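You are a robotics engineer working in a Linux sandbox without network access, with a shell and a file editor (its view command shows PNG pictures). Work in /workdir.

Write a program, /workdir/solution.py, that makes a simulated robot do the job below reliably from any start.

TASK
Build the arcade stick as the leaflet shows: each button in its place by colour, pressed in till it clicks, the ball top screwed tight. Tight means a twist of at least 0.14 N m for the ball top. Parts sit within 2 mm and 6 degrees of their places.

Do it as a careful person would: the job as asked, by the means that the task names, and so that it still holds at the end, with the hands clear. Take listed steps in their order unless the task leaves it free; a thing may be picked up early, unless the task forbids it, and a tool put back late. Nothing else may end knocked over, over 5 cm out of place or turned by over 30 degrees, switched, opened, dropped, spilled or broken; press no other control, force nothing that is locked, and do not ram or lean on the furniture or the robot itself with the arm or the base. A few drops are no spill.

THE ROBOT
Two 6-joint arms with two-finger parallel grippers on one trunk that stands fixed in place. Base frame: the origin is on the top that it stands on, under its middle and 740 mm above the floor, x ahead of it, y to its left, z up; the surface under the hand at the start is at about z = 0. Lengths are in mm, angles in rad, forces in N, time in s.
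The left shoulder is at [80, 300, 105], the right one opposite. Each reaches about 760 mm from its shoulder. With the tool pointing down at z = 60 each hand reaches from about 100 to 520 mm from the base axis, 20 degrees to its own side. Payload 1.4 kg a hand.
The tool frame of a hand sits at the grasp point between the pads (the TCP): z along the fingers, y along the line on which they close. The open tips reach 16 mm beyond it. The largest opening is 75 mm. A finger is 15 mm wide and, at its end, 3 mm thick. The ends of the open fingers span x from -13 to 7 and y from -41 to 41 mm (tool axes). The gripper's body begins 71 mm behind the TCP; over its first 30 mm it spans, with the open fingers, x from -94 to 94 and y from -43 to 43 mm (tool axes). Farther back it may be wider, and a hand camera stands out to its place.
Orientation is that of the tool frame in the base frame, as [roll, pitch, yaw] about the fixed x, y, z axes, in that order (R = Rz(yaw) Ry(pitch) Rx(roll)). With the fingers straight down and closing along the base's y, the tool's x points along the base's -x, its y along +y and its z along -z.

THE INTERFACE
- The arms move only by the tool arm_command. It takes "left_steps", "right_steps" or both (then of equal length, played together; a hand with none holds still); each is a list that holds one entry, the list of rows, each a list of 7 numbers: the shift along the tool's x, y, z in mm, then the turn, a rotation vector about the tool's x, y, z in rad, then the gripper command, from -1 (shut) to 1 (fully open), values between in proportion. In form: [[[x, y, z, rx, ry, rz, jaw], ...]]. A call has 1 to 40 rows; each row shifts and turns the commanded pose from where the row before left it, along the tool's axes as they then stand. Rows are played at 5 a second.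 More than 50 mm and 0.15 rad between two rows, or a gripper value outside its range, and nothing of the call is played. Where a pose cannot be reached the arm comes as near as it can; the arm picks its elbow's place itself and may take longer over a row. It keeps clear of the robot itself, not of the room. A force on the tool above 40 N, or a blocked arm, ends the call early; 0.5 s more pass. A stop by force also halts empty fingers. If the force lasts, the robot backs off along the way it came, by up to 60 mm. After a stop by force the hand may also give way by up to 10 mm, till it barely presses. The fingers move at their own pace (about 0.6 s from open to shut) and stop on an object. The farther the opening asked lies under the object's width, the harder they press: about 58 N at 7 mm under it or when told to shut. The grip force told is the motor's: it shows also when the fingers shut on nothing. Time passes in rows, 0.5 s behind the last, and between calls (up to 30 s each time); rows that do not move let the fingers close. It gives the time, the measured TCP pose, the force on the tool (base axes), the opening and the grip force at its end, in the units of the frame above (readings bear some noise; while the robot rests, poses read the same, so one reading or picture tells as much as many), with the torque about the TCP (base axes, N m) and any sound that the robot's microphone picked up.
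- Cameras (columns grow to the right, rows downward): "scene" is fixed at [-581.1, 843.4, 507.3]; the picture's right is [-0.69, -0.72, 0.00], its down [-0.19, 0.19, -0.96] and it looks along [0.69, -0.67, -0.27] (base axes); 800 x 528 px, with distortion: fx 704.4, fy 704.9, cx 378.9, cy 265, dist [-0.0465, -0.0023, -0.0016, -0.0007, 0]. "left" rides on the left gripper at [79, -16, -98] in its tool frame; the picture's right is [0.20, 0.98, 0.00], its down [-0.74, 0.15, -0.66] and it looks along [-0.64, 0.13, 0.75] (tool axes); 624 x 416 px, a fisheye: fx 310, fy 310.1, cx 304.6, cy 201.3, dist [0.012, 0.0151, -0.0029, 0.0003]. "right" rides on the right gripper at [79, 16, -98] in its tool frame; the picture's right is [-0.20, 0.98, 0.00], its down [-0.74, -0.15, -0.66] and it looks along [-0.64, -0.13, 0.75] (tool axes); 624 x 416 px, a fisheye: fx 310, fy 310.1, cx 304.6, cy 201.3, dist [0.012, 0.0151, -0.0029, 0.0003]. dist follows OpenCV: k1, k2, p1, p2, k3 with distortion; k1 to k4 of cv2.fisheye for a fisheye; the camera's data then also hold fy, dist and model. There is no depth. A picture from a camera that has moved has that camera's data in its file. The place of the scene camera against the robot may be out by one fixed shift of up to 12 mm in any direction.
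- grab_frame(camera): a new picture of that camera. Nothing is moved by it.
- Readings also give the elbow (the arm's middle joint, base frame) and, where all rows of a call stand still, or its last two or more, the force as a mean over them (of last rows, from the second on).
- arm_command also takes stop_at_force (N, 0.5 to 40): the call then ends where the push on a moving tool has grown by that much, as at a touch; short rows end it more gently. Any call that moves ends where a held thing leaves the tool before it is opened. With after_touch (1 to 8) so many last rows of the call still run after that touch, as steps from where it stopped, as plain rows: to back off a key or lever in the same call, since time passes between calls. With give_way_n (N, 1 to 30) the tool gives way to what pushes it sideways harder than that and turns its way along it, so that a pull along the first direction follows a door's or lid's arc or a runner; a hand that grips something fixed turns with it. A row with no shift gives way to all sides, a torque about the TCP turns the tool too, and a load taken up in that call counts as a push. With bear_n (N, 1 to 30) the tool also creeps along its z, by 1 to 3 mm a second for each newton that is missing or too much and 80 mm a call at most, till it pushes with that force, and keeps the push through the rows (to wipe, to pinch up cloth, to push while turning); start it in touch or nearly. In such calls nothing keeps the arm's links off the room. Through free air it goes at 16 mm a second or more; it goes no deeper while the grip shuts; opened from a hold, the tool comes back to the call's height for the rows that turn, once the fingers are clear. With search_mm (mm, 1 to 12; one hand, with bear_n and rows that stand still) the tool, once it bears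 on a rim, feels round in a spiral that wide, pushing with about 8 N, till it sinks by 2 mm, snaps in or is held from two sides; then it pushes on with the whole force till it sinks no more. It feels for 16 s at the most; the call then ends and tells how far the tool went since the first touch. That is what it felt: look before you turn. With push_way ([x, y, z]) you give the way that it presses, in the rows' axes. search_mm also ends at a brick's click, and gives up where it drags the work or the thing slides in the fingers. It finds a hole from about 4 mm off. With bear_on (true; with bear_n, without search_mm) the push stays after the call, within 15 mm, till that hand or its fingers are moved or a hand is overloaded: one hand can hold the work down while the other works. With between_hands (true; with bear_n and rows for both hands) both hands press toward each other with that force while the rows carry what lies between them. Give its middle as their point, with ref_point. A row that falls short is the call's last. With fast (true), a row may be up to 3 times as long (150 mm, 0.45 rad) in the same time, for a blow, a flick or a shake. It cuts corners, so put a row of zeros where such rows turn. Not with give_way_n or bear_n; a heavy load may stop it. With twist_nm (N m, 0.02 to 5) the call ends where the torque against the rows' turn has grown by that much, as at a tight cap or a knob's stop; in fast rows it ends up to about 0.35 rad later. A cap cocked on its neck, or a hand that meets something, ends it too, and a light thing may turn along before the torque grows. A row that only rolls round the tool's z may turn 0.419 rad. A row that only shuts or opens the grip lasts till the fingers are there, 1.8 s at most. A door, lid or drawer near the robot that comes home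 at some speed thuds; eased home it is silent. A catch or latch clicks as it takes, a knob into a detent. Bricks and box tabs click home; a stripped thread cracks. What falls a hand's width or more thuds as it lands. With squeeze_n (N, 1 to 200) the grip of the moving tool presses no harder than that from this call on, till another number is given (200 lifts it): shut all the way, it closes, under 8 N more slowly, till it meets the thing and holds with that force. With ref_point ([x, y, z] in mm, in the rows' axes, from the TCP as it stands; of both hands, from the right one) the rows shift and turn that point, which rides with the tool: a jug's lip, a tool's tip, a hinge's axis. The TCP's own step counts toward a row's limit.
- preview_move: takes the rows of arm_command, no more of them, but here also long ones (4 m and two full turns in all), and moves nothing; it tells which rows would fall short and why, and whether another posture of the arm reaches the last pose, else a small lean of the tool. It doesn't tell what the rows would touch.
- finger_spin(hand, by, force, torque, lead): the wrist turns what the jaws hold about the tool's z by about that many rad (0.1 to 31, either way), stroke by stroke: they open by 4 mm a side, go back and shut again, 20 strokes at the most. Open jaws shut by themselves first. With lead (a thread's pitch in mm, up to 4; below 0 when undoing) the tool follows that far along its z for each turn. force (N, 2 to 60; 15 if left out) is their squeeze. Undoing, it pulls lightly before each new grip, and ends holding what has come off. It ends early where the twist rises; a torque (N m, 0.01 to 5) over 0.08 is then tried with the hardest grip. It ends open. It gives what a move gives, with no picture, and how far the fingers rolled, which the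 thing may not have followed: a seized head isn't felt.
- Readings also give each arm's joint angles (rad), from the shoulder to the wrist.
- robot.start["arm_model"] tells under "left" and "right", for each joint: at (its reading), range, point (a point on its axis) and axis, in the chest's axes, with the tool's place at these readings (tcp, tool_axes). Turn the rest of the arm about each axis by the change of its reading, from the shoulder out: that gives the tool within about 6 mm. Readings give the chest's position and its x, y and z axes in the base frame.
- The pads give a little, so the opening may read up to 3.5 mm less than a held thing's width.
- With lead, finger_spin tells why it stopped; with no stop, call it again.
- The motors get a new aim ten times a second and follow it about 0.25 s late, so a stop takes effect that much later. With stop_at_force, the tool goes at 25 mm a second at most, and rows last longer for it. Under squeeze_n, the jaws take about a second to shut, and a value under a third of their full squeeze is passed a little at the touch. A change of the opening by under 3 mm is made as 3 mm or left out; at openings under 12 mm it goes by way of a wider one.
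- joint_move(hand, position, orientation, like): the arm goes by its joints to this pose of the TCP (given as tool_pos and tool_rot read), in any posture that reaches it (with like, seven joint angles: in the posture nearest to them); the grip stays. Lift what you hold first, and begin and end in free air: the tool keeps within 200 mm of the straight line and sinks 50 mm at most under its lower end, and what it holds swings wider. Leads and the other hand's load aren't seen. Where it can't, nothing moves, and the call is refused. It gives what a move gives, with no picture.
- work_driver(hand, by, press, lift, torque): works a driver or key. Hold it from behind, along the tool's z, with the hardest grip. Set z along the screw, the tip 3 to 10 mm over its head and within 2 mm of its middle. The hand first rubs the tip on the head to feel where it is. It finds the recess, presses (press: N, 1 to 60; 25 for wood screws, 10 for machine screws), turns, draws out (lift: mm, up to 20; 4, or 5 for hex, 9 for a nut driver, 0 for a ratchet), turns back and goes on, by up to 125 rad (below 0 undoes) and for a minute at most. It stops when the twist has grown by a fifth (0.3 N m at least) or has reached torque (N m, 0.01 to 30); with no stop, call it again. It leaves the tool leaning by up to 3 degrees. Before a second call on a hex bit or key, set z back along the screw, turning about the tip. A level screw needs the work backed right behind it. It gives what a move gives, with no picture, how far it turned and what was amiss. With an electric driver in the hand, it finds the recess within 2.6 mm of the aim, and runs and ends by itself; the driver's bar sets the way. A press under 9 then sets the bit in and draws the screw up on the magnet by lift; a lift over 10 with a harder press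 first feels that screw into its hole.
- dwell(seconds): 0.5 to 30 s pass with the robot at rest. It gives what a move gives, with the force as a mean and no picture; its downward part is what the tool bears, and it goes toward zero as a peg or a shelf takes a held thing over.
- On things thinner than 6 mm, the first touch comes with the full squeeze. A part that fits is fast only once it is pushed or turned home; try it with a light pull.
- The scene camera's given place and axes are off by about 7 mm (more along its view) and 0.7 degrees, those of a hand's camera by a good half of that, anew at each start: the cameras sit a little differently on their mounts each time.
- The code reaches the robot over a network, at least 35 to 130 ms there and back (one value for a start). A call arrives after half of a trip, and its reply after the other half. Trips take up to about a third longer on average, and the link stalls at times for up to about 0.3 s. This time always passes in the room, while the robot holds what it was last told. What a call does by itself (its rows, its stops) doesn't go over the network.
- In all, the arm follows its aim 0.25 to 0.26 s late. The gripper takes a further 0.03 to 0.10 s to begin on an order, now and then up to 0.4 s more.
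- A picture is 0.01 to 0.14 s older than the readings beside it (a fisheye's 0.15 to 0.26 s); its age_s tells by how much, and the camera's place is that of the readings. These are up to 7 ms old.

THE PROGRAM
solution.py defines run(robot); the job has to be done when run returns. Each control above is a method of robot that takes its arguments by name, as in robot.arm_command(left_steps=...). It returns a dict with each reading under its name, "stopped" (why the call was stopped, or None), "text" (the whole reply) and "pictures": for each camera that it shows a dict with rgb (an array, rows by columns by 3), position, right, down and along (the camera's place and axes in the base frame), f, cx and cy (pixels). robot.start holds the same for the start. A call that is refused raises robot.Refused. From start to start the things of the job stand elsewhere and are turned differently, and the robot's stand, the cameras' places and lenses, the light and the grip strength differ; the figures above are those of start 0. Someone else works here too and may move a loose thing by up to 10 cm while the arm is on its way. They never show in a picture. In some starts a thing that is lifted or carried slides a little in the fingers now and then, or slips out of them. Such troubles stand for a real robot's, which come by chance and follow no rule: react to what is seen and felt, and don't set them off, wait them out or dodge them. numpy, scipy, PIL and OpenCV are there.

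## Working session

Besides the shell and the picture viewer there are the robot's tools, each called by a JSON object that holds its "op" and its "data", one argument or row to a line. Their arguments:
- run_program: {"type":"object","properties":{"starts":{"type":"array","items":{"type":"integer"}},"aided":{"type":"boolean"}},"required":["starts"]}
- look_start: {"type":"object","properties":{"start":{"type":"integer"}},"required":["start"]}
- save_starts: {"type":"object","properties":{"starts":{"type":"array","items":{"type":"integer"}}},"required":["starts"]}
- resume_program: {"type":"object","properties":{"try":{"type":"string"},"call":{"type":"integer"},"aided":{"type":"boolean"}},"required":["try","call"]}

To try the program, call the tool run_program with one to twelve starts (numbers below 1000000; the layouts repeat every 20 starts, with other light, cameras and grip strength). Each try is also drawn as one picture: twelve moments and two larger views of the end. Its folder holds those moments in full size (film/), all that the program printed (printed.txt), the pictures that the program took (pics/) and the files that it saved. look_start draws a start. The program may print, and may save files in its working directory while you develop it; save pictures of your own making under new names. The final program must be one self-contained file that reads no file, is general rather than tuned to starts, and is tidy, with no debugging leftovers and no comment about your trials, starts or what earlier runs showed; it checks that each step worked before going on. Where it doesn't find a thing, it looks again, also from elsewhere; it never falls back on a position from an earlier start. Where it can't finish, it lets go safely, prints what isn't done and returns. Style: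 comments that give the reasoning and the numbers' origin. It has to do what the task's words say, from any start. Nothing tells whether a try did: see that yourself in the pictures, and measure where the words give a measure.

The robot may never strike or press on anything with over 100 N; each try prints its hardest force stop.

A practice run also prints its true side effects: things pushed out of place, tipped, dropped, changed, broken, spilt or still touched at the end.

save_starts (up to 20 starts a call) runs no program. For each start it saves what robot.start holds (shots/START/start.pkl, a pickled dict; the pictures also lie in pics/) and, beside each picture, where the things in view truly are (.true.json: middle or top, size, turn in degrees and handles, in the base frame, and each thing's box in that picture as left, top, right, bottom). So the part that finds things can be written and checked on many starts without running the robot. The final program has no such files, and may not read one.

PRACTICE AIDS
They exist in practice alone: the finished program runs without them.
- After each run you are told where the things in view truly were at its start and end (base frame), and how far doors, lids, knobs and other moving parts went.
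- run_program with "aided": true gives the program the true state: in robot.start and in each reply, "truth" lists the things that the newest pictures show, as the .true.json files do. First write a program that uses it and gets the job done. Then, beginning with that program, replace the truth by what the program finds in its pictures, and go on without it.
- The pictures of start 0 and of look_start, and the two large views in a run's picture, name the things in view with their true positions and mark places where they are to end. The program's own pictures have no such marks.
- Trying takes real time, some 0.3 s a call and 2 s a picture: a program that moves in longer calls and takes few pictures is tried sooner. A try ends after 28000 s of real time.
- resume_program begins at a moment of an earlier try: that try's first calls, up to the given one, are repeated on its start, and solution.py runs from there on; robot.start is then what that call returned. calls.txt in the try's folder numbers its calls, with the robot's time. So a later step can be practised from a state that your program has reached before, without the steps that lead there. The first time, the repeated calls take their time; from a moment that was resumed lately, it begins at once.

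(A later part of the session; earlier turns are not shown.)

```bash
cd /workdir; cat src/60*.py
```

```text
# --------------------------------------------------------------------------------------------------
# The bench: where the loose parts lie, and what the hands have to keep clear of
# --------------------------------------------------------------------------------------------------
# The kit's mat lies centred under the case. Sizes as measured on plan views.
MAT_HALF, MAT_HEIGHT = np.array([140.0, 320.0]), 4.0
PEGS, PEG_HEIGHT = np.array([[-50.0, 190, 0], [20, -190, 0]]), 13.0    # for the sleeve and the ball
RACK, RACK_HEIGHT = np.array([-105.0, 220, 0]), 11.0                   # two ribs that bear the washer
SHAFT_HEIGHT = 35.0                                                    # over the panel
ARM_FOOT, FOOT_PLATE_HALF = np.array([60.0, 300.0]), (42, 110)         # of either arm, in the base frame
LEAFLET_HALF_WIDTH, LEAFLET_HALF_DEPTH, LEAFLET_LEAN = 210.0, 96.0, 0.35  # it stands like a tent


def bare(view):
    """The pixels that show the green table or the blue mat."""
    ground = tinted(view, [Tone(GREENS, (GREY[1], 1), (0, 9)), Tone(BLUES, (0.3, 1), (0, 9))])
    return (ground > TEAL.mask(view) | SHAFT_SLEEVE.mask(view)).astype(np.uint8)


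def gap(*excesses):
    """The signed distance from a body, given how far a point lies beyond each of its faces."""
    excess = np.stack(np.broadcast_arrays(*excesses))
    return norm(np.maximum(excess, 0), axis=0) + np.minimum(excess.max(0), 0)


class Part:
    """A loose part: its pose, the height it rests on, and the view that shows it best."""

    def __init__(self, kind, place, floor, view, doubt):
        self.kind, self.pose, self.floor, self.view, self.doubt = kind, frame(place=place), floor, view, doubt
        self.match = None  # of its sighting, once it is measured

    @property
    def place(self):
        return self.pose[:3, 3]

    @property
    def sure(self):
        """Shadows and corners may look like a colourless part, but not like a washer that barely shows on the panel."""
        faint = self.kind is DUST_WASHER and self.floor == PANEL_HEIGHT
        return self.match > (0.9 if self.kind.coloured or faint else 1.2)

    @property
    def handicap(self):
        """Of two alike, a poorly seen part is taken last, and one that is in the way on the panel first."""
        return -10 if self.floor == PANEL_HEIGHT else 30 * max(1.45 - self.match, 0)


class Bench:
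    def __init__(self):
        self.case, self.parts = Case(), []
        self.mat = None                      # its axes are those of the case as it stood at first
        self.leaflet = None                  # its axes start in the middle of its front foot
        self.table = None                    # its middle and half size; there may be a wall at any side
        self.clutter = np.zeros((0, 3))      # points on things that are no part of the job
        self.spots = np.zeros((0, 3))        # flat places to set a part down on
        self.ball_axis = UP                  # the ball top comes standing on the flat round its bore
        self.ball_upset = False              # whether it may have rolled off that

    @property
    def rack(self):
        return np.r_[apply(self.mat, RACK)[:2], RACK_HEIGHT]

    def floor(self, points):
        """The height of the panel, mat or table under the points."""
        over = [np.all(np.abs(apply(inv(pose), points)[..., :2]) < half, -1)
                for pose, half in ((self.case.pose, PANEL_HALF), (self.mat, MAT_HALF))]
        return np.select(over, [PANEL_HEIGHT, MAT_HEIGHT])

    def support(self, place, shape):
        """The height that a part rests on beside the case; over the mat's edge it leans, and sinks by degrees."""
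        beyond = np.max(np.abs(apply(inv(self.mat), place)[:2]) - MAT_HALF)
        return np.interp(beyond, [-2, shape.radius - 3, shape.radius], [MAT_HEIGHT, MAT_HEIGHT / 2, 0])

    def paper(self, view):
        """The pixels that the leaflet's front covers, and a little more."""
        foot = np.linspace([-3, -LEAFLET_HALF_WIDTH - 5, 0], [-3, LEAFLET_HALF_WIDTH + 5, 0], 12)
        ridge = foot + LEAFLET_HALF_DEPTH * (X + UP / np.tan(LEAFLET_LEAN))
        corners = apply(self.leaflet, np.linspace(foot, ridge, 4))  # in tiles, since the lens bends long lines
        return np.max([silhouette(view, corners[i:i + 2, j:j + 2]) for i in range(3) for j in range(11)], 0)

    def on_panel(self, view, kind):
        """The pixels that have a kind's colour and stand out from the panel."""
        face = self.case.silhouette(view) > finger_mask(view)
        if not kind.black or not face.any():
            return kind.mask(view)
        # The washer is only a fifth darker than the panel, whose own brightness varies by more than that.
        blue = cv2.GaussianBlur(view.rgb[..., 2], (0, 0), 1)
        usual = cv2.medianBlur(np.uint8(np.where(face, blue, np.median(blue[face]))), 91)
        return kind.mask(view) & (blue < 0.9 * usual)

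    def patches(self, view, kind, lost):
        """The outlines of the patches that have a kind's colour.

        The case is black, grey and white, so a colourless kind is looked for on it only when one is `lost`.
        """
        def disc(width):
            return cv2.getStructuringElement(cv2.MORPH_ELLIPSE, (width, width))

        mask = colour = kind.mask(view)
        if not kind.coloured:
            mask = np.uint8(colour > self.case.silhouette(view, 3, PANEL_HEIGHT - MAT_HEIGHT) | self.paper(view))
        if lost and not kind.coloured:
            foot = (8 if kind.black else 28) * circle(12)  # the shaft stands in a pale disc
            shaft = silhouette(view, apply(self.case.pose, SHAFT + [foot, 8 * circle(12) + SHAFT_HEIGHT * UP]))
            mask |= self.on_panel(view, kind) & (self.case.silhouette(view, -2) > shaft)
            mask = colour & cv2.morphologyEx(cv2.morphologyEx(mask, cv2.MORPH_OPEN, disc(3)), cv2.MORPH_CLOSE, disc(9))
        thinnest = 13 if lost and kind is WHITE else 5  # px; the panel's white lines come out 6 wide
        mask = cv2.morphologyEx(np.uint8(mask > finger_mask(view)), cv2.MORPH_OPEN, disc(thinnest))
        return [outline[:, 0] for outline in cv2.findContours(mask, cv2.RETR_EXTERNAL, cv2.CHAIN_APPROX_NONE)[0]]

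    def blobs(self, view, lost):
        """The patches of about a part's size that lie on the table, the mat or the panel, as parts."""
        hidden, ground, face, eye = finger_mask(view), bare(view), self.case.silhouette(view, -7), view.pose[:3, 3]
        for kind in KINDS:
            for outline in self.patches(view, kind, kind is lost):
                middle = outline.mean(0)
                if covered(face, outline).any():
                    floor = PANEL_HEIGHT
                elif kind is DUST_WASHER and norm(view.on_level(middle, RACK_HEIGHT) - self.rack) < 12:
                    floor = RACK_HEIGHT
                else:
                    floor = self.support(view.on_level(middle, (MAT_HEIGHT + kind.shape.height) / 2), kind.shape)
                place = view.on_level(middle, floor + kind.shape.height / 2)
                distance = norm(place - eye)
                across = (view.rays(outline) @ tilt_to(eye - place))[:, :2] * distance
                # Blur takes a pixel or two off each side of a patch.
                width, length = np.sort(cv2.minAreaRect(across.astype(np.float32))[1]) + 3 * distance / view.focal[0]
                if not (distance < 480 and view.looks_down_on(place) and 1.2 < width / kind.shape.radius < 3.6
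                        and 1.5 * kind.shape.radius < length < 1.5 * np.hypot(2 * kind.shape.radius, kind.shape.height)):
                    continue
                around = outline + 4 * unit(outline - middle)
                cut_off = np.mean(covered(hidden, around) | ~view.inside(around))
                if floor == PANEL_HEIGHT:
                    seats = apply(self.case.pose, HOLES[list(self.case.filled)])
                    loose = np.all(norm(seats - view.on_level(middle, PANEL_HEIGHT + 4), axis=1) > 12)
                else:
                    loose = np.mean(covered(ground, around)) > 0.25
                plate = np.all(np.abs(np.abs(place[:2]) - ARM_FOOT) < FOOT_PLATE_HALF)
                if loose and cut_off < (0.35 if kind.coloured else 0.1) and self.inset(place) > 12 and not plate:
                    yield Part(kind, place, floor, view, distance * (1 + 4 * cut_off))

    def notice(self, view, lost=None):
        """Bring the list of loose parts up to date with a picture."""
        ground = bare(view)

        def gone(part):
            pixels = view.project(part.place + np.vstack([4 * circle(4), 11 * circle(10)]))
            return norm(part.place - view.pose[:3, 3]) < 400 and np.all(view.inside(pixels) & covered(ground, pixels))

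        def ghost(part):
            """The dark or pale side of another part, which lies on the same line of sight."""
            sight = unit(part.place - part.view.pose[:3, 3])
            return not part.kind.coloured and any(
                norm(np.cross(other.place - part.place, sight)) < other.kind.shape.radius + 3
                for other in self.parts if KINDS.index(other.kind) < KINDS.index(part.kind))

        self.parts = [part for part in self.parts if not gone(part)]
        for blob in self.blobs(view, lost):
            same = [part for part in self.parts if part.kind is blob.kind and norm(part.place - blob.place) < 25]
            if all(blob.doubt < 0.9 * part.doubt for part in same) and not ghost(blob):
                if same:
                    blob.pose[:3, :3] = same[0].pose[:3, :3]
                if blob.kind.coloured or self.measure(blob):
                    self.parts = [part for part in self.parts if part not in same] + [blob]
        self.parts = [part for part in self.parts if not ghost(part)]

    def map_out(self, views):
        """Find the leaflet, other things and the free places in a plan view made of all the pictures."""
        self.mat = self.case.pose
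        shown, free, pale, gaudy = np.zeros((4, *PLAN.shape[:2]), np.float32)
        for view in views:
            pixels = view.project(PLAN)
            seen = view.inside(pixels) & ~covered(finger_mask(view), pixels) & (norm(PLAN - view.pose[:3, 3], axis=-1) < 520)
            _, saturation, brightness = view.tones
            shown += seen
            free += seen & covered(bare(view), pixels)
            pale += seen & covered((saturation < 0.25) & (brightness > 0.8) & (bare(view) == 0), pixels)
            gaudy += seen & covered((saturation > 0.4) & (bare(view) == 0), pixels)
        free, pale, gaudy = np.array([free, pale, gaudy]) / np.maximum(shown, 1)

        # The leaflet's foot is a line with paper behind it, and bare table before it and beyond its ends.
        patch = PLAN[:60, :200] - PLAN[30, 100]
        guesses = []
        for turn in np.radians(np.arange(-14, 15)):
            x, y, _ = np.moveaxis(patch @ rot(turn * UP), -1, 0)
            paper = (x >= 0) & (np.abs(y) < LEAFLET_HALF_WIDTH)
            pattern = (2.0 * paper - 1) * (np.abs(x) < 12) * (np.abs(y) < LEAFLET_HALF_WIDTH + 30)
            _, score, _, (j, i) = cv2.minMaxLoc(cv2.matchTemplate(pale - free, pattern.astype(np.float32), cv2.TM_CCORR))
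            guesses.append((score, turn, i, j))
        _, turn, i, j = max(guesses)
        self.leaflet = frame(rot(turn * UP), PLAN[i + 30, j + 100])

        def wide(cells, radius):
            return cv2.distanceTransform(cells.astype(np.uint8), cv2.DIST_L2, 3) * PLAN_CELL > radius

        self.clutter = PLAN[::8, ::8][~wide(~wide(gaudy > 0.7, 24), 24)[::8, ::8]]
        floors = self.floor(PLAN)
        flat = wide((free > 0.3) & (floors == 0), 32) | wide((free > 0.3) & (floors == MAT_HEIGHT), 32)
        self.spots = (PLAN + floors[..., None] * UP)[::12, ::12][flat[::12, ::12]]
        table = PLAN[wide(free > 0.5, 10)][:, :2]
        self.table = (table.max(0) + table.min(0)) / 2, np.ptp(table, axis=0) / 2 + 10

    def measure(self, part, known=False):
        """Find how a part lies from its outline in its view, or refine what is known; tells whether it was there."""
        view, hidden, shape = part.view, finger_mask(part.view), part.kind.shape
        end_on = abs(part.pose[:2, 2] @ unit(view.pose[:3, 3] - part.place)[:2]) > 0.7
        floor = part.floor
        if end_on or not view.looks_down_on(part.place):  # such a view tells neither its distance nor its ends apart
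            known, floor = True, None
        axes, play = ([part.pose[:3, 2]], 10) if known else (DIRECTIONS[RESTS[shape]], 24)
        colour = part.kind.wide_mask(view) if known else part.kind.mask(view)
        if part.floor < PANEL_HEIGHT:
            hidden = hidden | self.case.silhouette(view)
        elif part.kind.black:
            colour = self.on_panel(view, part.kind)
        sighting = Sighting(view, shape, colour, hidden, part.place, floor, axes, play)
        part.match = sighting.match
        if part.sure:
            if shape is BALL and self.ball_upset:
                self.ball_axis = ball_axis(view, sighting.pose[:3, 3], self.ball_axis)
            axis = self.ball_axis if shape is BALL else sighting.pose[:3, 2]
            # The least true lean, on the mat's edge, is 7 degrees; the sleeve would topple there, and the ball roll.
            upright = angle_between(axis, UP) < {SLEEVE: 0.5, BALL: 0.3}.get(shape, 0.09)
            part.pose = frame(tilt_to(UP if upright else axis), sighting.pose[:3, 3])
        return part.sure

    def inset(self, points):
        """How far each point lies inside the table's far edge and its sides."""
        middle, half = self.table
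        return np.minimum(middle[0] + half[0] - points[..., 0], half[1] - np.abs(points[..., 1] - middle[1]))

    def clearance(self, points, skip=None):
        """How far each point is from the nearest thing that stands about, but for what is at the place `skip`."""
        # Upright cylinders as x, y, radius and top: first the camera pole, which leans back, and the arms' feet.
        posts = [(0, 0, 50, 900), (-80, 0, 85, 900), (*ARM_FOOT, 68, 200), (*ARM_FOOT * [1, -1], 68, 200),
                 (*self.rack[:2], 16, RACK_HEIGHT), (*apply(self.case.pose, SHAFT)[:2], 10, PANEL_HEIGHT + SHAFT_HEIGHT)]
        posts += [(*peg[:2], 4, PEG_HEIGHT) for peg in apply(self.mat, PEGS)]
        posts += [(*point[:2], 14, 45) for point in self.clutter]
        posts += [(*part.place[:2], max(part.kind.shape.radius, 10) + 2, part.floor + part.kind.shape.height + 2)
                  for part in self.parts]
        posts = np.array([post for post in posts if skip is None or norm(post[:2] - skip[:2]) > 12])
        apart = norm(points[..., None, :2] - posts[:, :2], axis=-1)
        x, y, z = np.moveaxis(apply(inv(self.leaflet), points), -1, 0)
        face = (np.abs(x - LEAFLET_HALF_DEPTH) - LEAFLET_HALF_DEPTH) * np.cos(LEAFLET_LEAN) + z * np.sin(LEAFLET_LEAN)
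        return np.min([gap(apart - posts[:, 2], points[..., 2:] - posts[:, 3]).min(-1),
                       gap(face, np.abs(y) - LEAFLET_HALF_WIDTH), self.inset(points)], 0)

    def headroom(self, points):
        """How far each point is from the table, the mat and the case."""
        distance = points[..., 2]
        for pose, half, height in ((self.case.pose, PANEL_HALF, PANEL_HEIGHT), (self.mat, MAT_HALF, MAT_HEIGHT)):
            x, y, _ = np.moveaxis(np.abs(apply(inv(pose), points)), -1, 0)
            distance = np.minimum(distance, gap(x - half[0], y - half[1], points[..., 2] - height))
        return distance
```

```bash
cd /workdir; cat src/70*.py
```

```text
# --------------------------------------------------------------------------------------------------
# A hand at the bench: choosing its poses, moving clear of things, and steering what it holds by sight
# --------------------------------------------------------------------------------------------------
HOVER = 32.0           # over a grasp: the fingertips are then well above the tallest part
TRAVEL_HEIGHT = 145.0  # of the TCP: a button hanging 33 mm under it passes over the shaft
PARKING_TURN = 0.3     # outward; farther, and the right wrist comes near the wall
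TOUCH = 5.0            # N; a part that slides in freely raises the force read by 3 N at most
SPARE_OPENING = 15.0   # the jaws open this much wider than the part that they are to take
TIP = np.array([-2.5, 0.0, 15.5])  # the middle of the fingertips in tool axes
TIP_CORNERS = np.array([[x, y, z] for x, z in ((-10, 13.3), (5.1, 16.3)) for y in (-1, 1)])

TURNS = np.array([frame(rot(heading * UP)) for heading in np.radians(np.arange(0, 360, 15))])
PITCHES = np.array([frame(rot(pitch * Y) @ DOWNWARD) for pitch in np.arange(-3.1, 3.15, 0.1)])
# Every way to hold a turned part, in its axes: the jaws close across its axis, at any turn and pitch.
HOLDS = (TURNS[:, None] @ PITCHES).reshape(-1, 4, 4)

# The washer's way past the sleeve's top: mm toward its low side, mm up, and how far it is swung back to level.
# The sideways moves are longer than its play, since the wrist gives way by about 4 mm for each newton.
WASHER_WAY = ((1.2, 4.5, 0), (4, 3.5, 0), (4, 0, 0), (-5, 0, 0), (-5, -2, 0.4), (-2, -7, 0.4), (0, -9, 0.4))

# A grasp is `direct` if the part can go straight to its seat in it; a mere pinch has no `axis` for the part.
Plan = namedtuple("Plan", "cost hand part axis tool opening direct")


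def carried(tools, points):
    """Where points given in tool axes are, at each of many tool poses."""
    return points @ np.swapaxes(tools[:, :3, :3], 1, 2) + tools[:, None, :3, 3]


def above_floor(tools, opening, height):
    """The tool poses, each raised as far as it takes for its fingertips to stay at this height or above."""
    lowest = carried(tools, TIP_CORNERS * [1, opening / 2, 1])[..., 2].min(1)
    tools = tools.copy()
    tools[:, 2, 3] += np.maximum(height - lowest, 0)
    return tools


def withdrawn(tool, length):
    """The pose from which the fingers come down on this one without moving across their pads."""
    return shifted(tool, length * unit(UP - tool[2, 1] * tool[:3, 1]))


def gripped(pose):
    """A part's pose in tool axes once the jaws have centred and squared it; its y is the tool's."""
    axis = unit(pose[:3, 2] * [1, 0, 1])
    return frame(np.c_[np.cross(Y, axis), Y, axis], pose[:3, 3] * [1, 0, 1])


class Hand(Arm):
    def __init__(self, robot, name, bench):
        super().__init__(robot, name)
        self.bench = bench
        self.kind = None              # of the part in the fingers
        self.taken = self.held = None  # its pose in tool axes when it was gripped, and when it was last seen
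        self.case_error = np.eye(4)   # how the case lay off its known pose when this hand last saw it
        self.failed = []              # poses that came to nothing
        self.parked = False

    # ---- choosing poses

    def clearance(self, tools, opening, skip=None):
        """How near the hand and its load come to anything, at each tool pose."""
        edges = (([6, 3.5, 15.5], [6, 8, -12], 4), ([6, 12, -23], [6, 27, -59], 4),
                 ([-10, 3.5, 15.5], [-67, 6, -53], 8), ([-12, 8, -12], [-30, 18, -56], 4))
        finger = np.vstack([np.linspace(*edge) for edge in edges]) + opening / 2 * Y
        barrel = [52 * circle(10) - back * UP for back in (25, 50, 75, 100)]
        body = np.vstack([50 * circle(16), 25 * circle(8), *barrel]) + [-44, 0, -71]
        camera = self.mount[:3, 3] + 22 * DIRECTIONS[::20]
        load = apply(self.held, self.kind.shape.rings(6)[[0, -1]]) if self.kind else []
        points = np.vstack([finger, finger * [1, -1, 1], body, camera, *load])
        placed = carried(tools, points)
        # The fingertips and the load are meant to come close to what is under them.
        grace = 12.0 * (norm(points[:, [0, 2]] - TIP[[0, 2]], axis=1) < 30)[:, None] * UP
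        hand = np.minimum(self.bench.clearance(placed, skip), self.bench.headroom(placed + grace)).min(1)
        # The sideways wrist joint's motor does not roll with the hand; it stands out by 95 mm along its axis.
        motor = 60 * level(np.pi + self.solve(tools)[:, 5]) - WRIST_TO_TCP
        return np.minimum(hand, self.bench.clearance(carried(tools, motor[:, None]))[:, 0] - 40)

    def rate(self, tools, opening, skip, rise, least_clear=1.5):
        """A cost for working at each tool pose and up to `rise` above it; infinite where it cannot be done."""
        room = np.minimum(self.room(tools), self.room(frame(place=rise * UP) @ tools))
        # A plan made with empty fingers keeps a reserve, for the part is never held quite as planned.
        least_room, least_clear = (0.0, -1) if self.kind else (0.05, least_clear)
        clear, reached = np.full(len(tools), -np.inf), room > least_room
        if reached.any():
            clear[reached] = self.clearance(tools[reached], opening, skip)
        # The wrist is soft: the fingers give way sideways under a push unless they are right below it.
        slant = norm((tools[:, :3, :3] @ unit(WRIST_TO_TCP))[:, :2], axis=1)
        cost = 4 * np.maximum(1 - clear / 12, 0) ** 2 + np.maximum(1 - room / 0.2, 0) ** 2 + 3 * slant ** 2
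        cost += 0.1 * self.solve(tools)[:, 5] ** 2
        for pose in self.failed:
            cost += 3 * self.alike(tools, pose, 25, 0.45)
        return np.where(clear > least_clear, cost, np.inf)

    @staticmethod
    def alike(tools, pose, distance, angle):
        return ((norm(tools[..., :3, 3] - pose[:3, 3], axis=-1) < distance)
                & (np.sum(tools[..., :3, :3] * pose[:3, :3], (-2, -1)) > 1 + 2 * np.cos(angle)))

    def placing(self, kind, held, seat):
        """The cost and the tool pose for offering a part, held so, to its seat on the case."""
        foot = apply(self.bench.case.pose @ self.case_error, seat)
        tools = frame(place=foot) @ TURNS @ kind.offered @ inv(held)
        cost = self.rate(tools, 2 * kind.shape.radius + 8, foot, 12)
        rise = unit(apply(tools[0], self.mount[:3, 3]) - foot)[2]
        cost += (1 - rise) ** 2 if rise > 0.3 else np.inf  # the camera has to look down on the panel
        cost += 4 * max(tools[0, 2, 2] + 0.45, 0)  # fingers that lie nearly level give way under a push
        if kind is DUST_WASHER:  # it ends level, half way down the shaft
            cost += self.rate(frame(place=foot - 20 * UP) @ TURNS @ inv(held), 2 * WASHER.radius + 8, foot, 28)
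        if kind is BALL_TOP:  # it has to be turned there, by 30 degrees either way at least
            cost = np.mean([np.roll(cost, k) for k in range(-2, 3)], 0)
        return cost.min(), tools[cost.argmin()]

    def plan(self, part, seat, loyalty):
        """The best way to take a part: so that it can go straight to its seat, or else just to move it.

        A grasp other than the one that the hand stands over has to be better by `loyalty`.
        """
        shape, axis = part.kind.shape, part.pose[:3, 2]
        opening, lying = 2 * shape.radius + SPARE_OPENING, abs(axis[2]) < 0.7
        # For a low part the tips feel for the ground, whose height the arm knows to 2 mm only.
        ground = self.bench.floor(part.place)
        lowest = ground + np.clip(part.floor + shape.foot_depth(axis) - ground - 8, -2.5, 2.5)
        rolled = shape is BALL and axis[2] < 0.99  # it has to settle on its flat before its axis can be trusted
        best, placings = Plan(np.inf, self, part, axis, None, opening, False), {}
        for axis in (axis, -axis) if shape is SLEEVE and lying else (axis,):  # the sleeve's ends are alike
            pose = frame(tilt_to(axis) @ rot(lying * np.arctan2(axis[1], axis[0]) * UP), part.place)
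            # The jaws square a lying button or sleeve that they meet a little askew.
            grips = [frame(rot(skew * UP) @ pose[:3, :3], apply(pose, shape.grip * UP))
                     for skew in ((0, 0.25, -0.25) if lying and shape is not BALL else (0,))]
            tools = np.vstack([grip @ HOLDS @ frame(place=shape.overlap * UP - TIP) for grip in grips])
            tools = tools[(tools[:, 2, 2] < -0.55) & (np.abs(tools[:, 2, 1]) < (0.1 if lying else 0.4))]
            tools = above_floor(tools, opening, lowest)
            costs = self.rate(tools, opening, part.place, HOVER)
            costs += 5 * tools[:, 2, 1] ** 2 + 40 * (tools[:, :3, 1] @ axis) ** 2
            costs += loyalty * ~self.alike(tools, self.tool, 60, 0.09 * max(loyalty, 1) ** 0.5)
            for k in np.argsort(costs):
                if costs[k] >= best.cost:
                    break
                held = gripped(inv(tools[k]) @ pose)
                pitch = round(np.arctan2(held[0, 2], held[2, 2]), 2)
                if pitch not in placings:
                    placings[pitch] = np.inf if rolled else 1.5 * self.placing(part.kind, held, seat)[0]
                # Setting it down to take it anew is a detour, the longer the less upright it gets on the way.
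                detour = 7 + 2 * held[2, 2] + (not lying) * 3
                cost = costs[k] + min(placings[pitch], detour)
                if cost < best.cost:
                    best = Plan(cost, self, part, axis, tools[k], opening, placings[pitch] < detour)
        return best

    def plan_pinch(self, part, loyalty):
        """The last resort for a part that has rolled against something: any grasp that just gets round it."""
        shape = part.kind.shape
        axis = UP if shape is BALL else part.pose[:3, 2]
        opening = max(2 * shape.radius, shape.height * norm(axis[:2])) + 9
        middle = frame(rot(np.arctan2(axis[1], axis[0]) * UP), part.place)
        tools = np.vstack([middle @ HOLDS[HOLDS[:, 2, 2] < -0.6] @ frame(rot(roll * X)) @ frame(place=[aside, 0, 5] - TIP)
                           for roll in (-0.25, 0, 0.25) for aside in (-4, 4)])
        along = np.abs(tools[:, :3, 1] @ axis)
        tools = above_floor(tools[(along < 0.3) | (along > 0.95)], opening, part.floor - 2.5 * (shape is WASHER))
        costs = self.rate(tools, opening, part.place, HOVER, -2) + 5 * tools[:, 2, 1] ** 2
        costs += loyalty * ~self.alike(tools, self.tool, 60, 0.09 * max(loyalty, 1) ** 0.5)
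        return Plan(20 + costs.min(), self, part, None, tools[costs.argmin()], opening, False)

    # ---- moving

    def lifted(self, tool):
        """The posture over a pose at travelling height, leaning outward as far as the wrist's range demands."""
        across, place = level(self.solve(tool)[0] + np.pi / 2), np.r_[tool[:2, 3], max(tool[2, 3], TRAVEL_HEIGHT)]
        leaning = [frame(rot(-lean * across) @ tool[:3, :3], place) for lean in np.arange(0, 1.2, 0.05)]
        return max(map(self.motors_for, leaning), key=lambda motors: min(self.slack(motors), 0.08))

    @staticmethod
    def folded(turn):
        """A posture with the hand drawn in and 250 mm up, above everything but the leaflet."""
        return np.array([turn, 0.0, 1.3, 1.45, 0.0, 0.0])

    def route(self, end):
        """Postures that lead up and over to a high one: straight, or drawn in if something is in the way."""
        start = self.lifted(self.tool)
        if self.bench.table is None:  # nothing is known yet, and the hands are where they started
            return [start, self.folded(start[0]), end]
        inward = [self.folded(self.side * min(self.side * motors[0], PARKING_TURN)) for motors in (start, end)]
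        tried = []
        for route in ([start, end], [start, self.folded(start[0]), self.folded(end[0]), end], [start, *inward, end]):
            passed = [self.true_tool(motors) for a, b in zip(route, route[1:]) for motors in np.linspace(a, b, 20)]
            clear = self.clearance(np.array(passed), max(self.jaw, self.opening))
            if clear.min() > min(14, clear[0] - 2, clear[-1] - 2):
                return route
            tried.append((clear.min(), route))
        return max(tried, key=lambda entry: entry[0])[1]

    def travel(self, tool):
        near = self.alike(frame(tool[:3, :3], np.r_[tool[:2, 3], self.tool[2, 3]]), self.tool, 12, 0.25)
        self.parked = False
        self.settle(tool, [] if near else self.route(self.lifted(tool)))

    def park(self):
        """Wait to the side, out of the other arm's way."""
        if not self.parked:
            self.play(self.spaced(self.route(self.folded(PARKING_TURN * self.side))))
            self.parked = True

    def survey(self, turns, nod=0.0):
        """Views straight down from 300 mm, as the arm swings from the middle of the table to its own side."""
        for turn in turns:
            posture = np.array([self.side * turn, 0.08 - nod / 2, 1.35 + 1.5 * nod, 1.48, 0.35 * self.side, -1.4 * self.side])
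            if self.tool[2, 3] < 180:
                self.play(self.spaced(self.route(self.folded(posture[0]))))
            self.jaw, self.parked = 0, False  # shut fingers hide less
            self.play(self.spaced([posture] * 3))
            self.take_reading()
            yield self.look()

    # ---- holding and steering

    def pick_up(self, kind, pose):
        """Shut the jaws on a part that lies at this pose in tool axes, and lift it."""
        low, wide = self.tool, self.jaw
        self.kind, self.held = kind, gripped(pose)
        try:
            self.set_jaw(0, kind.squeeze)
            self.check_grip()
            self.slide(shifted(low, HOVER * UP))
            self.check_grip()
        except Trouble:  # a poor hold would not last the way, so the part goes back where it lay
            if self.loaded:
                self.slide(low)
            self.release(wide - self.opening)
            self.slide(withdrawn(low, HOVER))
            raise
        # The pads may have pushed it along the floor. That is the one way left open, since one picture tells
        # little along the line of sight, unless the part is wide and plain enough for its size to tell.
        lying = abs((self.tool @ pose)[2, 2]) < 0.7
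        way = X + UP if kind in (DUST_WASHER, BALL_TOP) else UP if lying else X
        self.taken = self.held
        self.taken = self.held = self.find_held(self.look(), way, differing)

    def pinch(self, part):
        """Lift a part anyhow. It is counted as upright, and so it will be set down again just as it lies."""
        upright = frame(place=np.r_[part.place[:2], part.floor + part.kind.shape.height / 2])
        self.kind, self.held = part.kind, gripped(inv(self.tool) @ upright)
        self.set_jaw(0, 20)
        if not self.loaded:
            self.release(SPARE_OPENING)
        self.slide(shifted(self.tool, HOVER * UP))
        if not self.loaded:
            raise Trouble("the jaws are empty")

    def find_held(self, view, way, contrast=None):
        """The held part's pose in tool axes, if it has moved mainly this way (in its own axes) since it was taken."""
        starts = [np.r_[shift * unit(way), 0, 0, 0] for shift in (-8, -4, 4, 8)]
        if self.kind is DUST_WASHER:
            starts += [np.r_[0, 0, 0, swing * Y] for swing in (-0.6, -0.3, 0.3, 0.6)]
        return outline_fit(view, self.kind, self.taken, np.maximum(3 * way, 0.25), (5, 4, 3, 2, 2), contrast, starts).held

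    @property
    def loaded(self):
        return bool(self.kind) and self.opening > self.kind.shape.radius and self.reading("grasp_force") > 5

    def check_grip(self):
        # The pads give by up to 3.5 mm, and a button held by its body is 3 mm thinner than its flange.
        if not -5 < self.opening - 2 * self.kind.shape.radius < 2:
            raise Trouble(f"the jaws stand at {self.opening:.0f} mm")

    def release(self, spare):
        self.set_jaw(self.opening + spare)
        self.kind = self.held = None

    def find_case(self, view):
        """The case's pose as it appears to this hand here, the arm's errors included."""
        case, hidden = self.bench.case, finger_mask(view)
        if self.kind:
            hidden |= silhouette(view, apply(view.tool @ self.held, 1.15 * self.kind.shape.rings(16)))
        fit = case.follow(view, case.pose @ self.case_error, 0.003, hidden) or case.search(view)
        if not fit:
            raise Trouble("the panel is not to be seen")
        error = step_between(case.pose, fit.case) * [1, 1, 1, 0, 0, 1]
        if norm(error[:2]) > 20:  # several times what a calibrated arm errs by
            case.pose = case.pose @ twist(error * [1, 1, 0, 0, 0, 1])
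            raise Trouble("the case has been moved")
        self.case_error = twist(error)
        return fit.case

    def locate(self):
        """From a new picture: the case's pose, and the held part's pose in case axes."""
        self.check_grip()
        view = self.look()
        # Its weight or a touch may have slid it down or up between the pads.
        end_on = abs(unit(apply(inv(self.taken), self.mount[:3, 3]))[2]) > 0.85  # then that cannot be seen
        self.held = self.find_held(view, X + UP if self.kind is DUST_WASHER else X if end_on else UP)
        case = self.find_case(view)
        return case, inv(case) @ view.tool @ self.held

    def foot(self):
        return apply(self.locate()[1], self.kind.shape.foot)

    def steer(self, spot, tolerance):
        """Set the held part as it is to be offered, its foot at a spot in case axes; returns where the foot is."""
        for attempt in range(8):
            case, part = self.locate()
            foot = apply(part, self.kind.shape.foot)
            if attempt == 7 or attempt and norm((foot - spot) * [1, 1, 0.3]) < tolerance * (1 + 0.15 * attempt):
                return foot
            move = frame(tilt_to((part @ inv(self.kind.offered))[:3, 2]).T, spot) @ frame(place=-foot)
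            self.settle(case @ move @ inv(case) @ self.tool)

    def lower(self, drops, sway=0.0):
        """Go down by each of these lengths in turn, as long as nothing bears the held part; tells if all went."""
        idle = self.push
        for k, drop in enumerate(drops):
            self.slide(shifted(self.tool, -drop * UP), *((0.6, sway) if k and sway else (2.5,)))
            if self.push - idle > TOUCH:
                return False
        return True

    def lower_onto_thread(self, drop):
        """The ball's bore takes 4 mm of the shaft before the thread bears it; tells if it sank that far."""
        self.lower([drop + 4.5])
        return self.foot()[2] < SHAFT_HEIGHT - 2.5

    def offer(self, seat, enters, spacing):
        """Steer the held part over its seat and lower it by `enters`, which tells whether it went in.

        The picture tells least along the camera's line of sight. A part that stands on the rim is at a known
        height, which settles that; if it still does not go in, places `spacing` mm apart are tried round it.
        """
        along = unit((inv(self.bench.case.pose) @ self.tool)[:3, 0] * [1, 1, 0])
        around = ((0, 0), (0, 0), (1, 0), (-1, 0), (0, 1), (0, -1), (2, 0), (-2, 0))
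        for attempt, (ahead, aside) in enumerate(around, 1):
            foot = self.steer(seat + 5 * UP + spacing * (ahead * along + aside * np.cross(UP, along)), spacing / 3)
            top = self.tool
            if enters(foot[2] - seat[2]):
                return
            sunk = seat[2] - self.foot()[2] - 0.5
            if sunk > 5:  # it is in, and has only rubbed on the way
                return
            sight, most = unit(self.held[:3, 3] - self.mount[:3, 3]), 5 / attempt ** 2
            self.taken = shifted(self.held, sight * np.clip(sunk, -most, most) / (self.tool[2, :3] @ sight))
            self.slide(top)
            self.settle(top)
        raise Misfit("it does not go into its place")

    def work_over(self, seat, ledge):
        """Lower the tipped washer over the shaft's end, and past the sleeve's top at the height `ledge`.

        Its hole is only 1.5 mm wider than the sleeve, too little for the arm. So its low side is brought down
        well clear of the sleeve and then drawn against it, which centres the hole.
        """
        for height in ledge - np.array([0.3, 1.8, -1, 0.3]):
            foot = self.steer(seat + 7 * UP, 0.8)
            top, idle, washer = self.tool, self.push, self.tool @ self.held
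            downhill = unit(washer[:3, 2] * [1, 1, 0])
            pivot = apply(washer, WASHER.foot - WASHER.window * X)
            for out, up, swing in WASHER_WAY:
                shift = out * downhill + (height + up - foot[2]) * UP
                self.slide(frame(rot(swing * np.cross(downhill, UP)), pivot + shift) @ shifted(top, -pivot), 3)
                if self.push - idle > TOUCH and not swing:
                    break
            if self.foot()[2] < ledge - 6:
                return
            self.slide(shifted(self.tool, (top[2, 3] - self.tool[2, 3]) * UP), 4)
            if angle_between(self.taken[:3, 2], self.held[:3, 2]) > 0.3:
                raise Trouble("it has swung round in the fingers")
            self.settle(top)
        raise Misfit("it does not pass the sleeve")

    def wind_back(self, arc, squeeze):
        """Swing the open jaws back to the first of an arc's postures, and grip."""
        self.play(self.spaced(arc[np.argmin(norm(arc - self.aim, axis=1))::-1], 45))
        self.take_reading()  # the hand creeps off by up to a millimetre with each stroke
        self.play([arc[0]])
        self.set_jaw(0, squeeze)

    def run_down(self, arc):
        """Turn what is between the jaws through an arc; tells whether a rising twist ended that early."""
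        self.wind_back(arc, 35)  # the pads then bear 0.4 N m before they slip and walk off
        stopped = self.send(arc, twist_nm=0.2)
        self.set_jaw(2 * BALL.radius + SPARE_OPENING)
        return bool(stopped)

    def tighten(self, arc, torque):
        """Turn on in small steps till the twist reads this much at rest; tells whether it came to that."""
        self.wind_back(arc, 200)
        for motors in np.linspace(arc[:-1], arc[1:], 2, endpoint=False, axis=1).reshape(-1, 6)[1:]:
            self.play([motors])
            tight = self.reading("moment")[2] >= torque
            if tight:
                break
        self.set_jaw(2 * BALL.radius + SPARE_OPENING)
        return tight
```

```bash
cd /workdir; cat src/80*.py
```

```text
# --------------------------------------------------------------------------------------------------
# The job
# --------------------------------------------------------------------------------------------------
# A step's seat is where the part's foot first meets the case, in case axes.
Step = namedtuple("Step", "kind seat hole")
# As the leaflet lists them: the small buttons, the far row and the near row from the left, then the stick.
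COLOURS = [WHITE, WHITE, TEAL, YELLOW, RED, PURPLE, RED, PURPLE, YELLOW, TEAL]
STEPS = ([Step(kind, HOLES[hole], hole) for hole, kind in enumerate(COLOURS)]
         + [Step(kind, SHAFT + SHAFT_HEIGHT * UP, None) for kind in (SHAFT_SLEEVE, DUST_WASHER, BALL_TOP)])

SURVEY = np.array([-1.3, -1.0, -0.7, -0.4, -0.1, 0.25])  # turns of the arm; each view overlaps the next by half
# Looks at the panel that vary every joint: x and y (to the arm's own side) in case axes, turn and pitch.
CALIBRATION = ((30, 190, -1.3, 0.4), (-60, 60, -1.5, 0.3), (-20, 60, -0.6, 0.2), (-90, 170, -0.3, 0.3),
               (-60, 0, 0, 0.3), (-20, -60, 0.6, 0.45), (-150, 40, 1.0, 0.4), (-60, 60, 1.5, -0.1))
CAP_HEIGHT = 9.0                    # over the panel, of a button that has dropped into its hole
BALL_LOOSE, BALL_HOME = 49.0, 43.0  # height of the ball's middle over the panel at the thread's two ends
TIGHT = 0.33                        # N m read: the 0.14 asked for, 0.11 for the wrist's friction, and a margin
TRIES = 12                          # for a step; turning an upside-down button over takes three


class Job:
    def __init__(self, robot):
        self.robot, self.bench = robot, Bench()
        self.case = self.bench.case
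        self.hands = [Hand(robot, name, self.bench) for name in ("left", "right")]
        self.hand = self.hands[0]  # the one at work

    def use(self, hand):
        if hand is not self.hand:
            self.hand.park()
        self.hand = hand
        return hand

    # ---- getting to know the arms and the bench

    def prepare(self):
        views, sightings = [], []

        def learn(hand, view):
            known = sum(sighting[0] is hand for sighting in sightings)
            fit = known and self.case.follow(view, self.case.pose, 0.03) or known < 4 and self.case.search(view)
            if fit:
                seen = inv(fit.case) @ view.tool
                axes = np.kron(np.eye(2), seen[:3, :3])
                sightings.append((hand, hand.aim, seen, axes.T @ inv(fit.knowledge + 1e-4 * np.eye(6)) @ axes))
                self.case.pose = fit.case if self.case.pose is None else self.case.pose
                calibrate(self.hands, self.case, sightings)

        for hand in self.hands:
            hand.find_mount(self.robot.start["pictures"][hand.name])
            hand.park()
        for hand in self.hands:
            for view in self.use(hand).survey(SURVEY):
                views.append((hand, hand.aim, view))
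                learn(hand, view)
            if self.case.pose is None:
                raise Trouble("the case is not to be seen")
            for x, y, turn, pitch in CALIBRATION:
                place = self.case.pose[:3, 3] + [x, y * hand.side, 0]
                heading = np.arctan2(*(place - hand.base)[1::-1]) + turn * hand.side
                hand.settle(hand.true_tool(hand.lifted(frame(rot(heading * UP) @ rot(-pitch * Y) @ DOWNWARD, place))))
                learn(hand, hand.look())
        views = [view.place(hand.true_tool(motors), hand.mount) for hand, motors, view in views]
        self.bench.map_out(views)
        for view in views:
            self.bench.notice(view)

    def candidates(self, kind):
        """The loose parts of a kind, each measured; those that a close look from above does not bear out are dropped."""
        for part in [part for part in self.bench.parts if part.kind is kind and part.match is None]:
            close = norm(part.place - part.view.pose[:3, 3]) < 220 and part.view.looks_down_on(part.place)
            if not self.bench.measure(part) and close:
                self.bench.parts.remove(part)
        return [part for part in self.bench.parts if part.kind is kind]

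    def search(self, kind):
        """Look over the table for a part: with each arm, and again from between the first places."""
        for turns, nod in ((SURVEY, 0), (SURVEY - 0.15, 0.2), (SURVEY, -0.15)):
            for hand in sorted(self.hands, key=lambda hand: hand is not self.hand):
                for view in self.use(hand).survey(turns, nod):
                    self.bench.notice(view, kind)
                if any(part.sure for part in self.candidates(kind)):
                    return

    # ---- fetching

    def choose(self, step, loyalty):
        """The best plan for taking one of the step's parts."""
        options = []
        for part in self.candidates(step.kind):
            plans = [hand.plan(part, step.seat, loyalty) for hand in self.hands]
            if min(plan.cost for plan in plans) > 20:
                plans += [hand.plan_pinch(part, loyalty) for hand in self.hands]
            options += [plan for plan in plans if plan.cost < np.inf]
        if not options:
            raise Trouble("none is to be seen where a hand can take it")
        return min(options, key=lambda plan: plan.cost + plan.part.handicap)

    def fetch(self, step):
        """Take up a part for the step. Returns whether it is held so that it can go straight to its seat."""
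        kind, view = step.kind, None
        for attempt in range(10):
            if attempt < 3 and not self.candidates(kind):
                self.search(kind)
            plan = self.choose(step, 0.6 * max(attempt - 1, 1))
            hand, part, hover = self.use(plan.hand), plan.part, withdrawn(plan.tool, HOVER)
            hand.failed.append(plan.tool)  # till it has proved itself
            if part.view is view and hand.alike(hover, hand.tool, 2.5 + attempt / 3, 0.15 + attempt / 50):
                break
            hand.jaw = plan.opening
            hand.travel(hover)
            view = hand.look()
            part.view, part.doubt, part.match = view, np.inf, None
            self.bench.notice(view)
            if any(norm(other.place - part.place) < 25 for other in self.candidates(kind)):
                hand.failed.pop()
        else:
            raise Trouble("it is never where it was last seen")
        hand.slide(plan.tool, 8)
        part.view = hand.look()
        if plan.axis is not None:
            part.pose = frame(tilt_to(plan.axis), part.place)
        self.bench.measure(part, known=True)
        self.bench.parts.remove(part)
        if part.match < 0.45 and kind.coloured:
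            hand.slide(hover)
            raise Trouble("it is not between the fingers")
        if plan.axis is None:
            hand.pinch(part)
        else:
            hand.pick_up(kind, inv(part.view.tool) @ part.pose)
        hand.failed.pop()
        return plan.direct

    def set_down(self, step):
        """Put the held part on a free place, as upright as can be and handy for the arm nearest its seat."""
        hand, shape = self.hand, self.hand.kind.shape
        nearest = min(self.hands, key=lambda other: norm(other.base - apply(self.case.pose, step.seat)))
        spots, skip = self.bench.spots, None
        if hand.kind is DUST_WASHER:  # lying flat it would be hard to take again
            spots, skip = self.bench.rack[None], self.bench.rack
        space = np.minimum(self.bench.clearance(spots), self.bench.headroom(spots + 55 * UP))
        awkward = sum(weight * ((norm((spots - other.base)[:, :2], axis=1) - 310) / 100) ** 2
                      for weight, other in ((1, nearest), (0.3, hand))) + np.maximum(50 - space, 0) / 3
        awkward += np.maximum(150 - spots[:, 0], 0) / 8  # the robot keeps its arms well off its trunk
        best, options = np.argsort(awkward)[:30], []
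        tilts = (0, 0.2, -0.2, 1.4, -1.4, 1.8, -1.8, 2.05, -2.05, np.pi) + (0.8, -0.8) * (shape is BALL)
        for tilt in tilts:  # near its ways to rest
            for lean in TURNS @ frame(rot(tilt * Y)):
                poses = np.array([shifted(lean, spot + shape.foot_depth(lean[:3, 2]) * UP) for spot in spots[best]])
                tools = above_floor(poses @ inv(hand.held), hand.opening, spots[best, 2] + 1)
                costs = hand.rate(tools, hand.opening + SPARE_OPENING, skip, HOVER) + awkward[best] + 6 * abs(tilt)
                k = costs.argmin()
                if costs[k] < np.inf:  # a lying part can be stood up only from its top end
                    part = Part(hand.kind, poses[k, :3, 3], spots[best[k], 2], None, 0)
                    part.pose[:3, :3] = lean[:3, :3] @ rot((round(2 * tilt / np.pi) * np.pi / 2 - tilt) * Y)
                    onward = min(other.plan(part, step.seat, 0).cost for other in self.hands)
                    options.append((costs[k] + min(onward, 30), tools[k]))
        if not options:
            raise Trouble("there is no place to set it down")
        _, tool = min(options, key=lambda option: option[0])
        hand.failed.append(tool)
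        hand.travel(withdrawn(tool, HOVER))
        hand.slide(tool, 6)
        hand.failed.pop()
        if shape is BALL:
            self.bench.ball_axis = (tool @ hand.held)[:3, 2]
        hand.release(SPARE_OPENING)
        hand.slide(withdrawn(tool, HOVER))
        self.bench.notice(hand.look())

    # ---- fitting

    def insert(self, step):
        """Put the held part into its hole or onto the shaft, and let go of it there."""
        hand, kind = self.hand, step.kind
        cost, tool = hand.placing(kind, hand.held, step.seat)
        if cost == np.inf:
            raise Trouble("held as it is, it cannot be brought to its place")
        hand.travel(shifted(tool, 11 * UP))
        if kind is BALL_TOP:
            hand.offer(step.seat - 0.8 * UP, hand.lower_onto_thread, 1.5)  # the bore cuts that much off its foot
            hand.release(12)
            return
        if kind is DUST_WASHER:
            hand.work_over(step.seat, SLEEVE.height)
        elif kind is SHAFT_SLEEVE:  # swayed past the step where the thread ends
            hand.offer(step.seat, lambda gap: hand.lower([gap + 6, 8], 2.5), 1.8)
        else:
            hand.offer(step.seat, lambda gap: hand.lower([gap + 6, 6]), 2.2)
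        hand.release(7)
        hand.slide(shifted(hand.tool, 18 * UP))

    def in_place(self, step):
        """Whether the step's part is seen in its hole or down on the shaft."""
        hand = self.over(step.seat + 25 * UP, 50)
        view = hand.look()
        case = hand.find_case(view)
        if step.kind is BALL_TOP:
            seen = self.ball_height(view, case) is not None
        elif step.hole is not None:
            seen = cap_seen(view, step.kind, case @ frame(place=step.seat + CAP_HEIGHT * UP + step.kind.shape.foot))
        else:
            pose = inv(view.tool) @ case @ frame(place=SHAFT + 0.4 * UP - step.kind.shape.foot)
            seen = outline_fit(view, step.kind, pose, [0.5] * 3, (3, 2, 2)).found > 40  # of some 70 in sight
        if not seen:
            self.case.filled.discard(step.hole)
            hand.failed.append(hand.tool)  # so that the next look is from elsewhere
        return seen

    def over(self, spot, opening):
        """Bring the fingertips of the hand that is best placed for it to a spot in case axes."""
        options = []
        for hand in self.hands:
            place = apply(self.case.pose @ hand.case_error, spot)
            tools = frame(place=place) @ HOLDS[HOLDS[:, 2, 2] < -0.7] @ frame(place=-TIP)
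            cost = hand.rate(tools, opening, place, 8) + 0.1 * ~hand.alike(tools, hand.tool, 60, 0.15)
            options.append((cost.min() + 0.3 * (hand is not self.hand), hand, tools[cost.argmin()]))
        _, hand, tool = min(options, key=lambda option: option[0])
        self.use(hand).jaw = opening
        hand.travel(tool)
        return hand

    def press(self, step):
        """Press a button home with the shut fingertips, a little farther at a time, till it is heard to snap."""
        spot = step.seat + (CAP_HEIGHT + 8) * UP
        hand = self.over(spot, 0)
        miss = apply(hand.find_case(hand.look()), spot) - apply(hand.tool, TIP)
        if norm(miss[:2]) > 2:
            hand.settle(shifted(hand.tool, miss))
            miss = np.zeros(3)
        top, snaps, idle = shifted(hand.tool, miss), hand.snaps, hand.push
        for depth in range(16, 44, 4):  # the arm is a spring of 1 to 2.5 N a mm; a button takes 6 to 24 N
            hand.slide(shifted(top, -depth * UP), 4)
            if hand.snaps > snaps or hand.push - idle > 28:
                break
        hand.slide(top)
        if hand.snaps == snaps:
            raise Trouble("no click was heard")

    def ball_height(self, view, case):
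        """The height over the panel at which the ball's middle is seen on the shaft, or None."""
        pose = inv(view.tool) @ case @ frame(place=SHAFT + (BALL_LOOSE + BALL_HOME) / 2 * UP)
        starts = [np.r_[shift * UP, 0, 0, 0] for shift in (-4, -2, 2, 4)]
        fit = outline_fit(view, BALL_TOP, pose, [1, 1, 5], (5, 4, 3, 2, 2), starts=starts)
        middle = (inv(case) @ view.pose @ fit.pose)[:3, 3] - SHAFT
        sight = unit(middle + SHAFT - apply(inv(case), view.pose[:3, 3]))
        if fit.share < 0.4 or norm(middle[:2]) > 3:
            return None
        return middle[2] - sight[2] * (middle[:2] @ sight[:2]) / (sight[:2] @ sight[:2])

    def screw(self, step):
        """Screw the ball down stroke by stroke till it is both felt and seen to be home, and tighten it."""
        reach = frame(place=BALL.overlap * UP - TIP)
        options = [(*hand.placing(BALL_TOP, inv(pitch @ reach), step.seat), hand)
                   for hand in self.hands for pitch in PITCHES[PITCHES[:, 2, 2] < -0.8]]
        _, tool, hand = min(options, key=lambda option: option[0])
        self.use(hand).jaw = 2 * BALL.radius + SPARE_OPENING
        hand.travel(shifted(tool, 15 * UP))
        grasp, arc, seated = frame(tool[:3, :3]) @ reach, None, False
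        for _ in range(12):  # the thread takes six turns: 21 to 36 strokes, as the wrist's range allows
            view = hand.look()
            case = hand.find_case(view)
            height = self.ball_height(view, case)
            if height is None:
                raise Trouble("the ball has left the shaft")
            if arc is None:
                middle = frame(place=apply(case, SHAFT + (BALL_LOOSE + BALL_HOME) / 2 * UP))
                arc = [middle @ frame(rot(turn * UP)) @ grasp for turn in np.linspace(0.9, -0.9, 16)]
                arc = np.array([hand.motors_for(tool) for tool in arc if hand.room(tool) > 0.02])
                hand.settle(middle @ grasp)
            if seated and height < BALL_HOME + 1.5 and hand.tighten(arc, TIGHT):
                return
            seated = any(hand.run_down(arc) for _ in range(6))
        raise Trouble("the ball does not get tight")

    def recover(self, step, trouble):
        """After a trouble: put down what is still held, or else look over the table again."""
        hand = self.hand
        if hand.loaded:
            self.set_down(step)
        else:
            hand.kind = hand.held = None
            for view in hand.survey(SURVEY):
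                self.bench.notice(view, step.kind)
        if step.kind is BALL_TOP:
            self.bench.ball_upset = True
            if isinstance(trouble, Misfit):  # taking it to be upside down has it turned over, which shows its bore
                self.bench.ball_axis = -UP

    def do(self, step):
        doubtful, trouble = False, None
        for _ in range(TRIES):
            try:
                if trouble:
                    self.recover(step, trouble)
                trouble = None
                if not (doubtful and self.in_place(step)):
                    doubtful = self.fetch(step)
                    if not doubtful:
                        self.set_down(step)
                        continue
                    self.insert(step)
                    if step.kind is not BALL_TOP and not self.in_place(step):
                        raise Trouble("it is not seen in its place")
                if step.hole is not None:
                    self.case.filled.add(step.hole)
                    self.press(step)
                elif step.kind is BALL_TOP:
                    self.screw(step)
                return
            except (Trouble, self.robot.Refused) as caught:
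                trouble = caught
                print(f"{step.kind.name}: {trouble}")
        raise Trouble("too many tries")

    def finish(self, step):
        """Put down what is still held, and take the hands away from the work."""
        with suppress(Trouble, self.robot.Refused):
            if self.hand.loaded:
                self.set_down(step)
        with suppress(Trouble, self.robot.Refused):
            self.hand.park()


def run(robot):
    job, done = Job(robot), 0
    try:
        job.prepare()
        for done, step in enumerate(STEPS):
            job.do(step)
        print("The arcade stick is built.")
    except (Trouble, robot.Refused) as trouble:
        print(f"Stopped: {trouble}. Not done: {', '.join(step.kind.name for step in STEPS[done:])}.")
    job.finish(STEPS[done])
```

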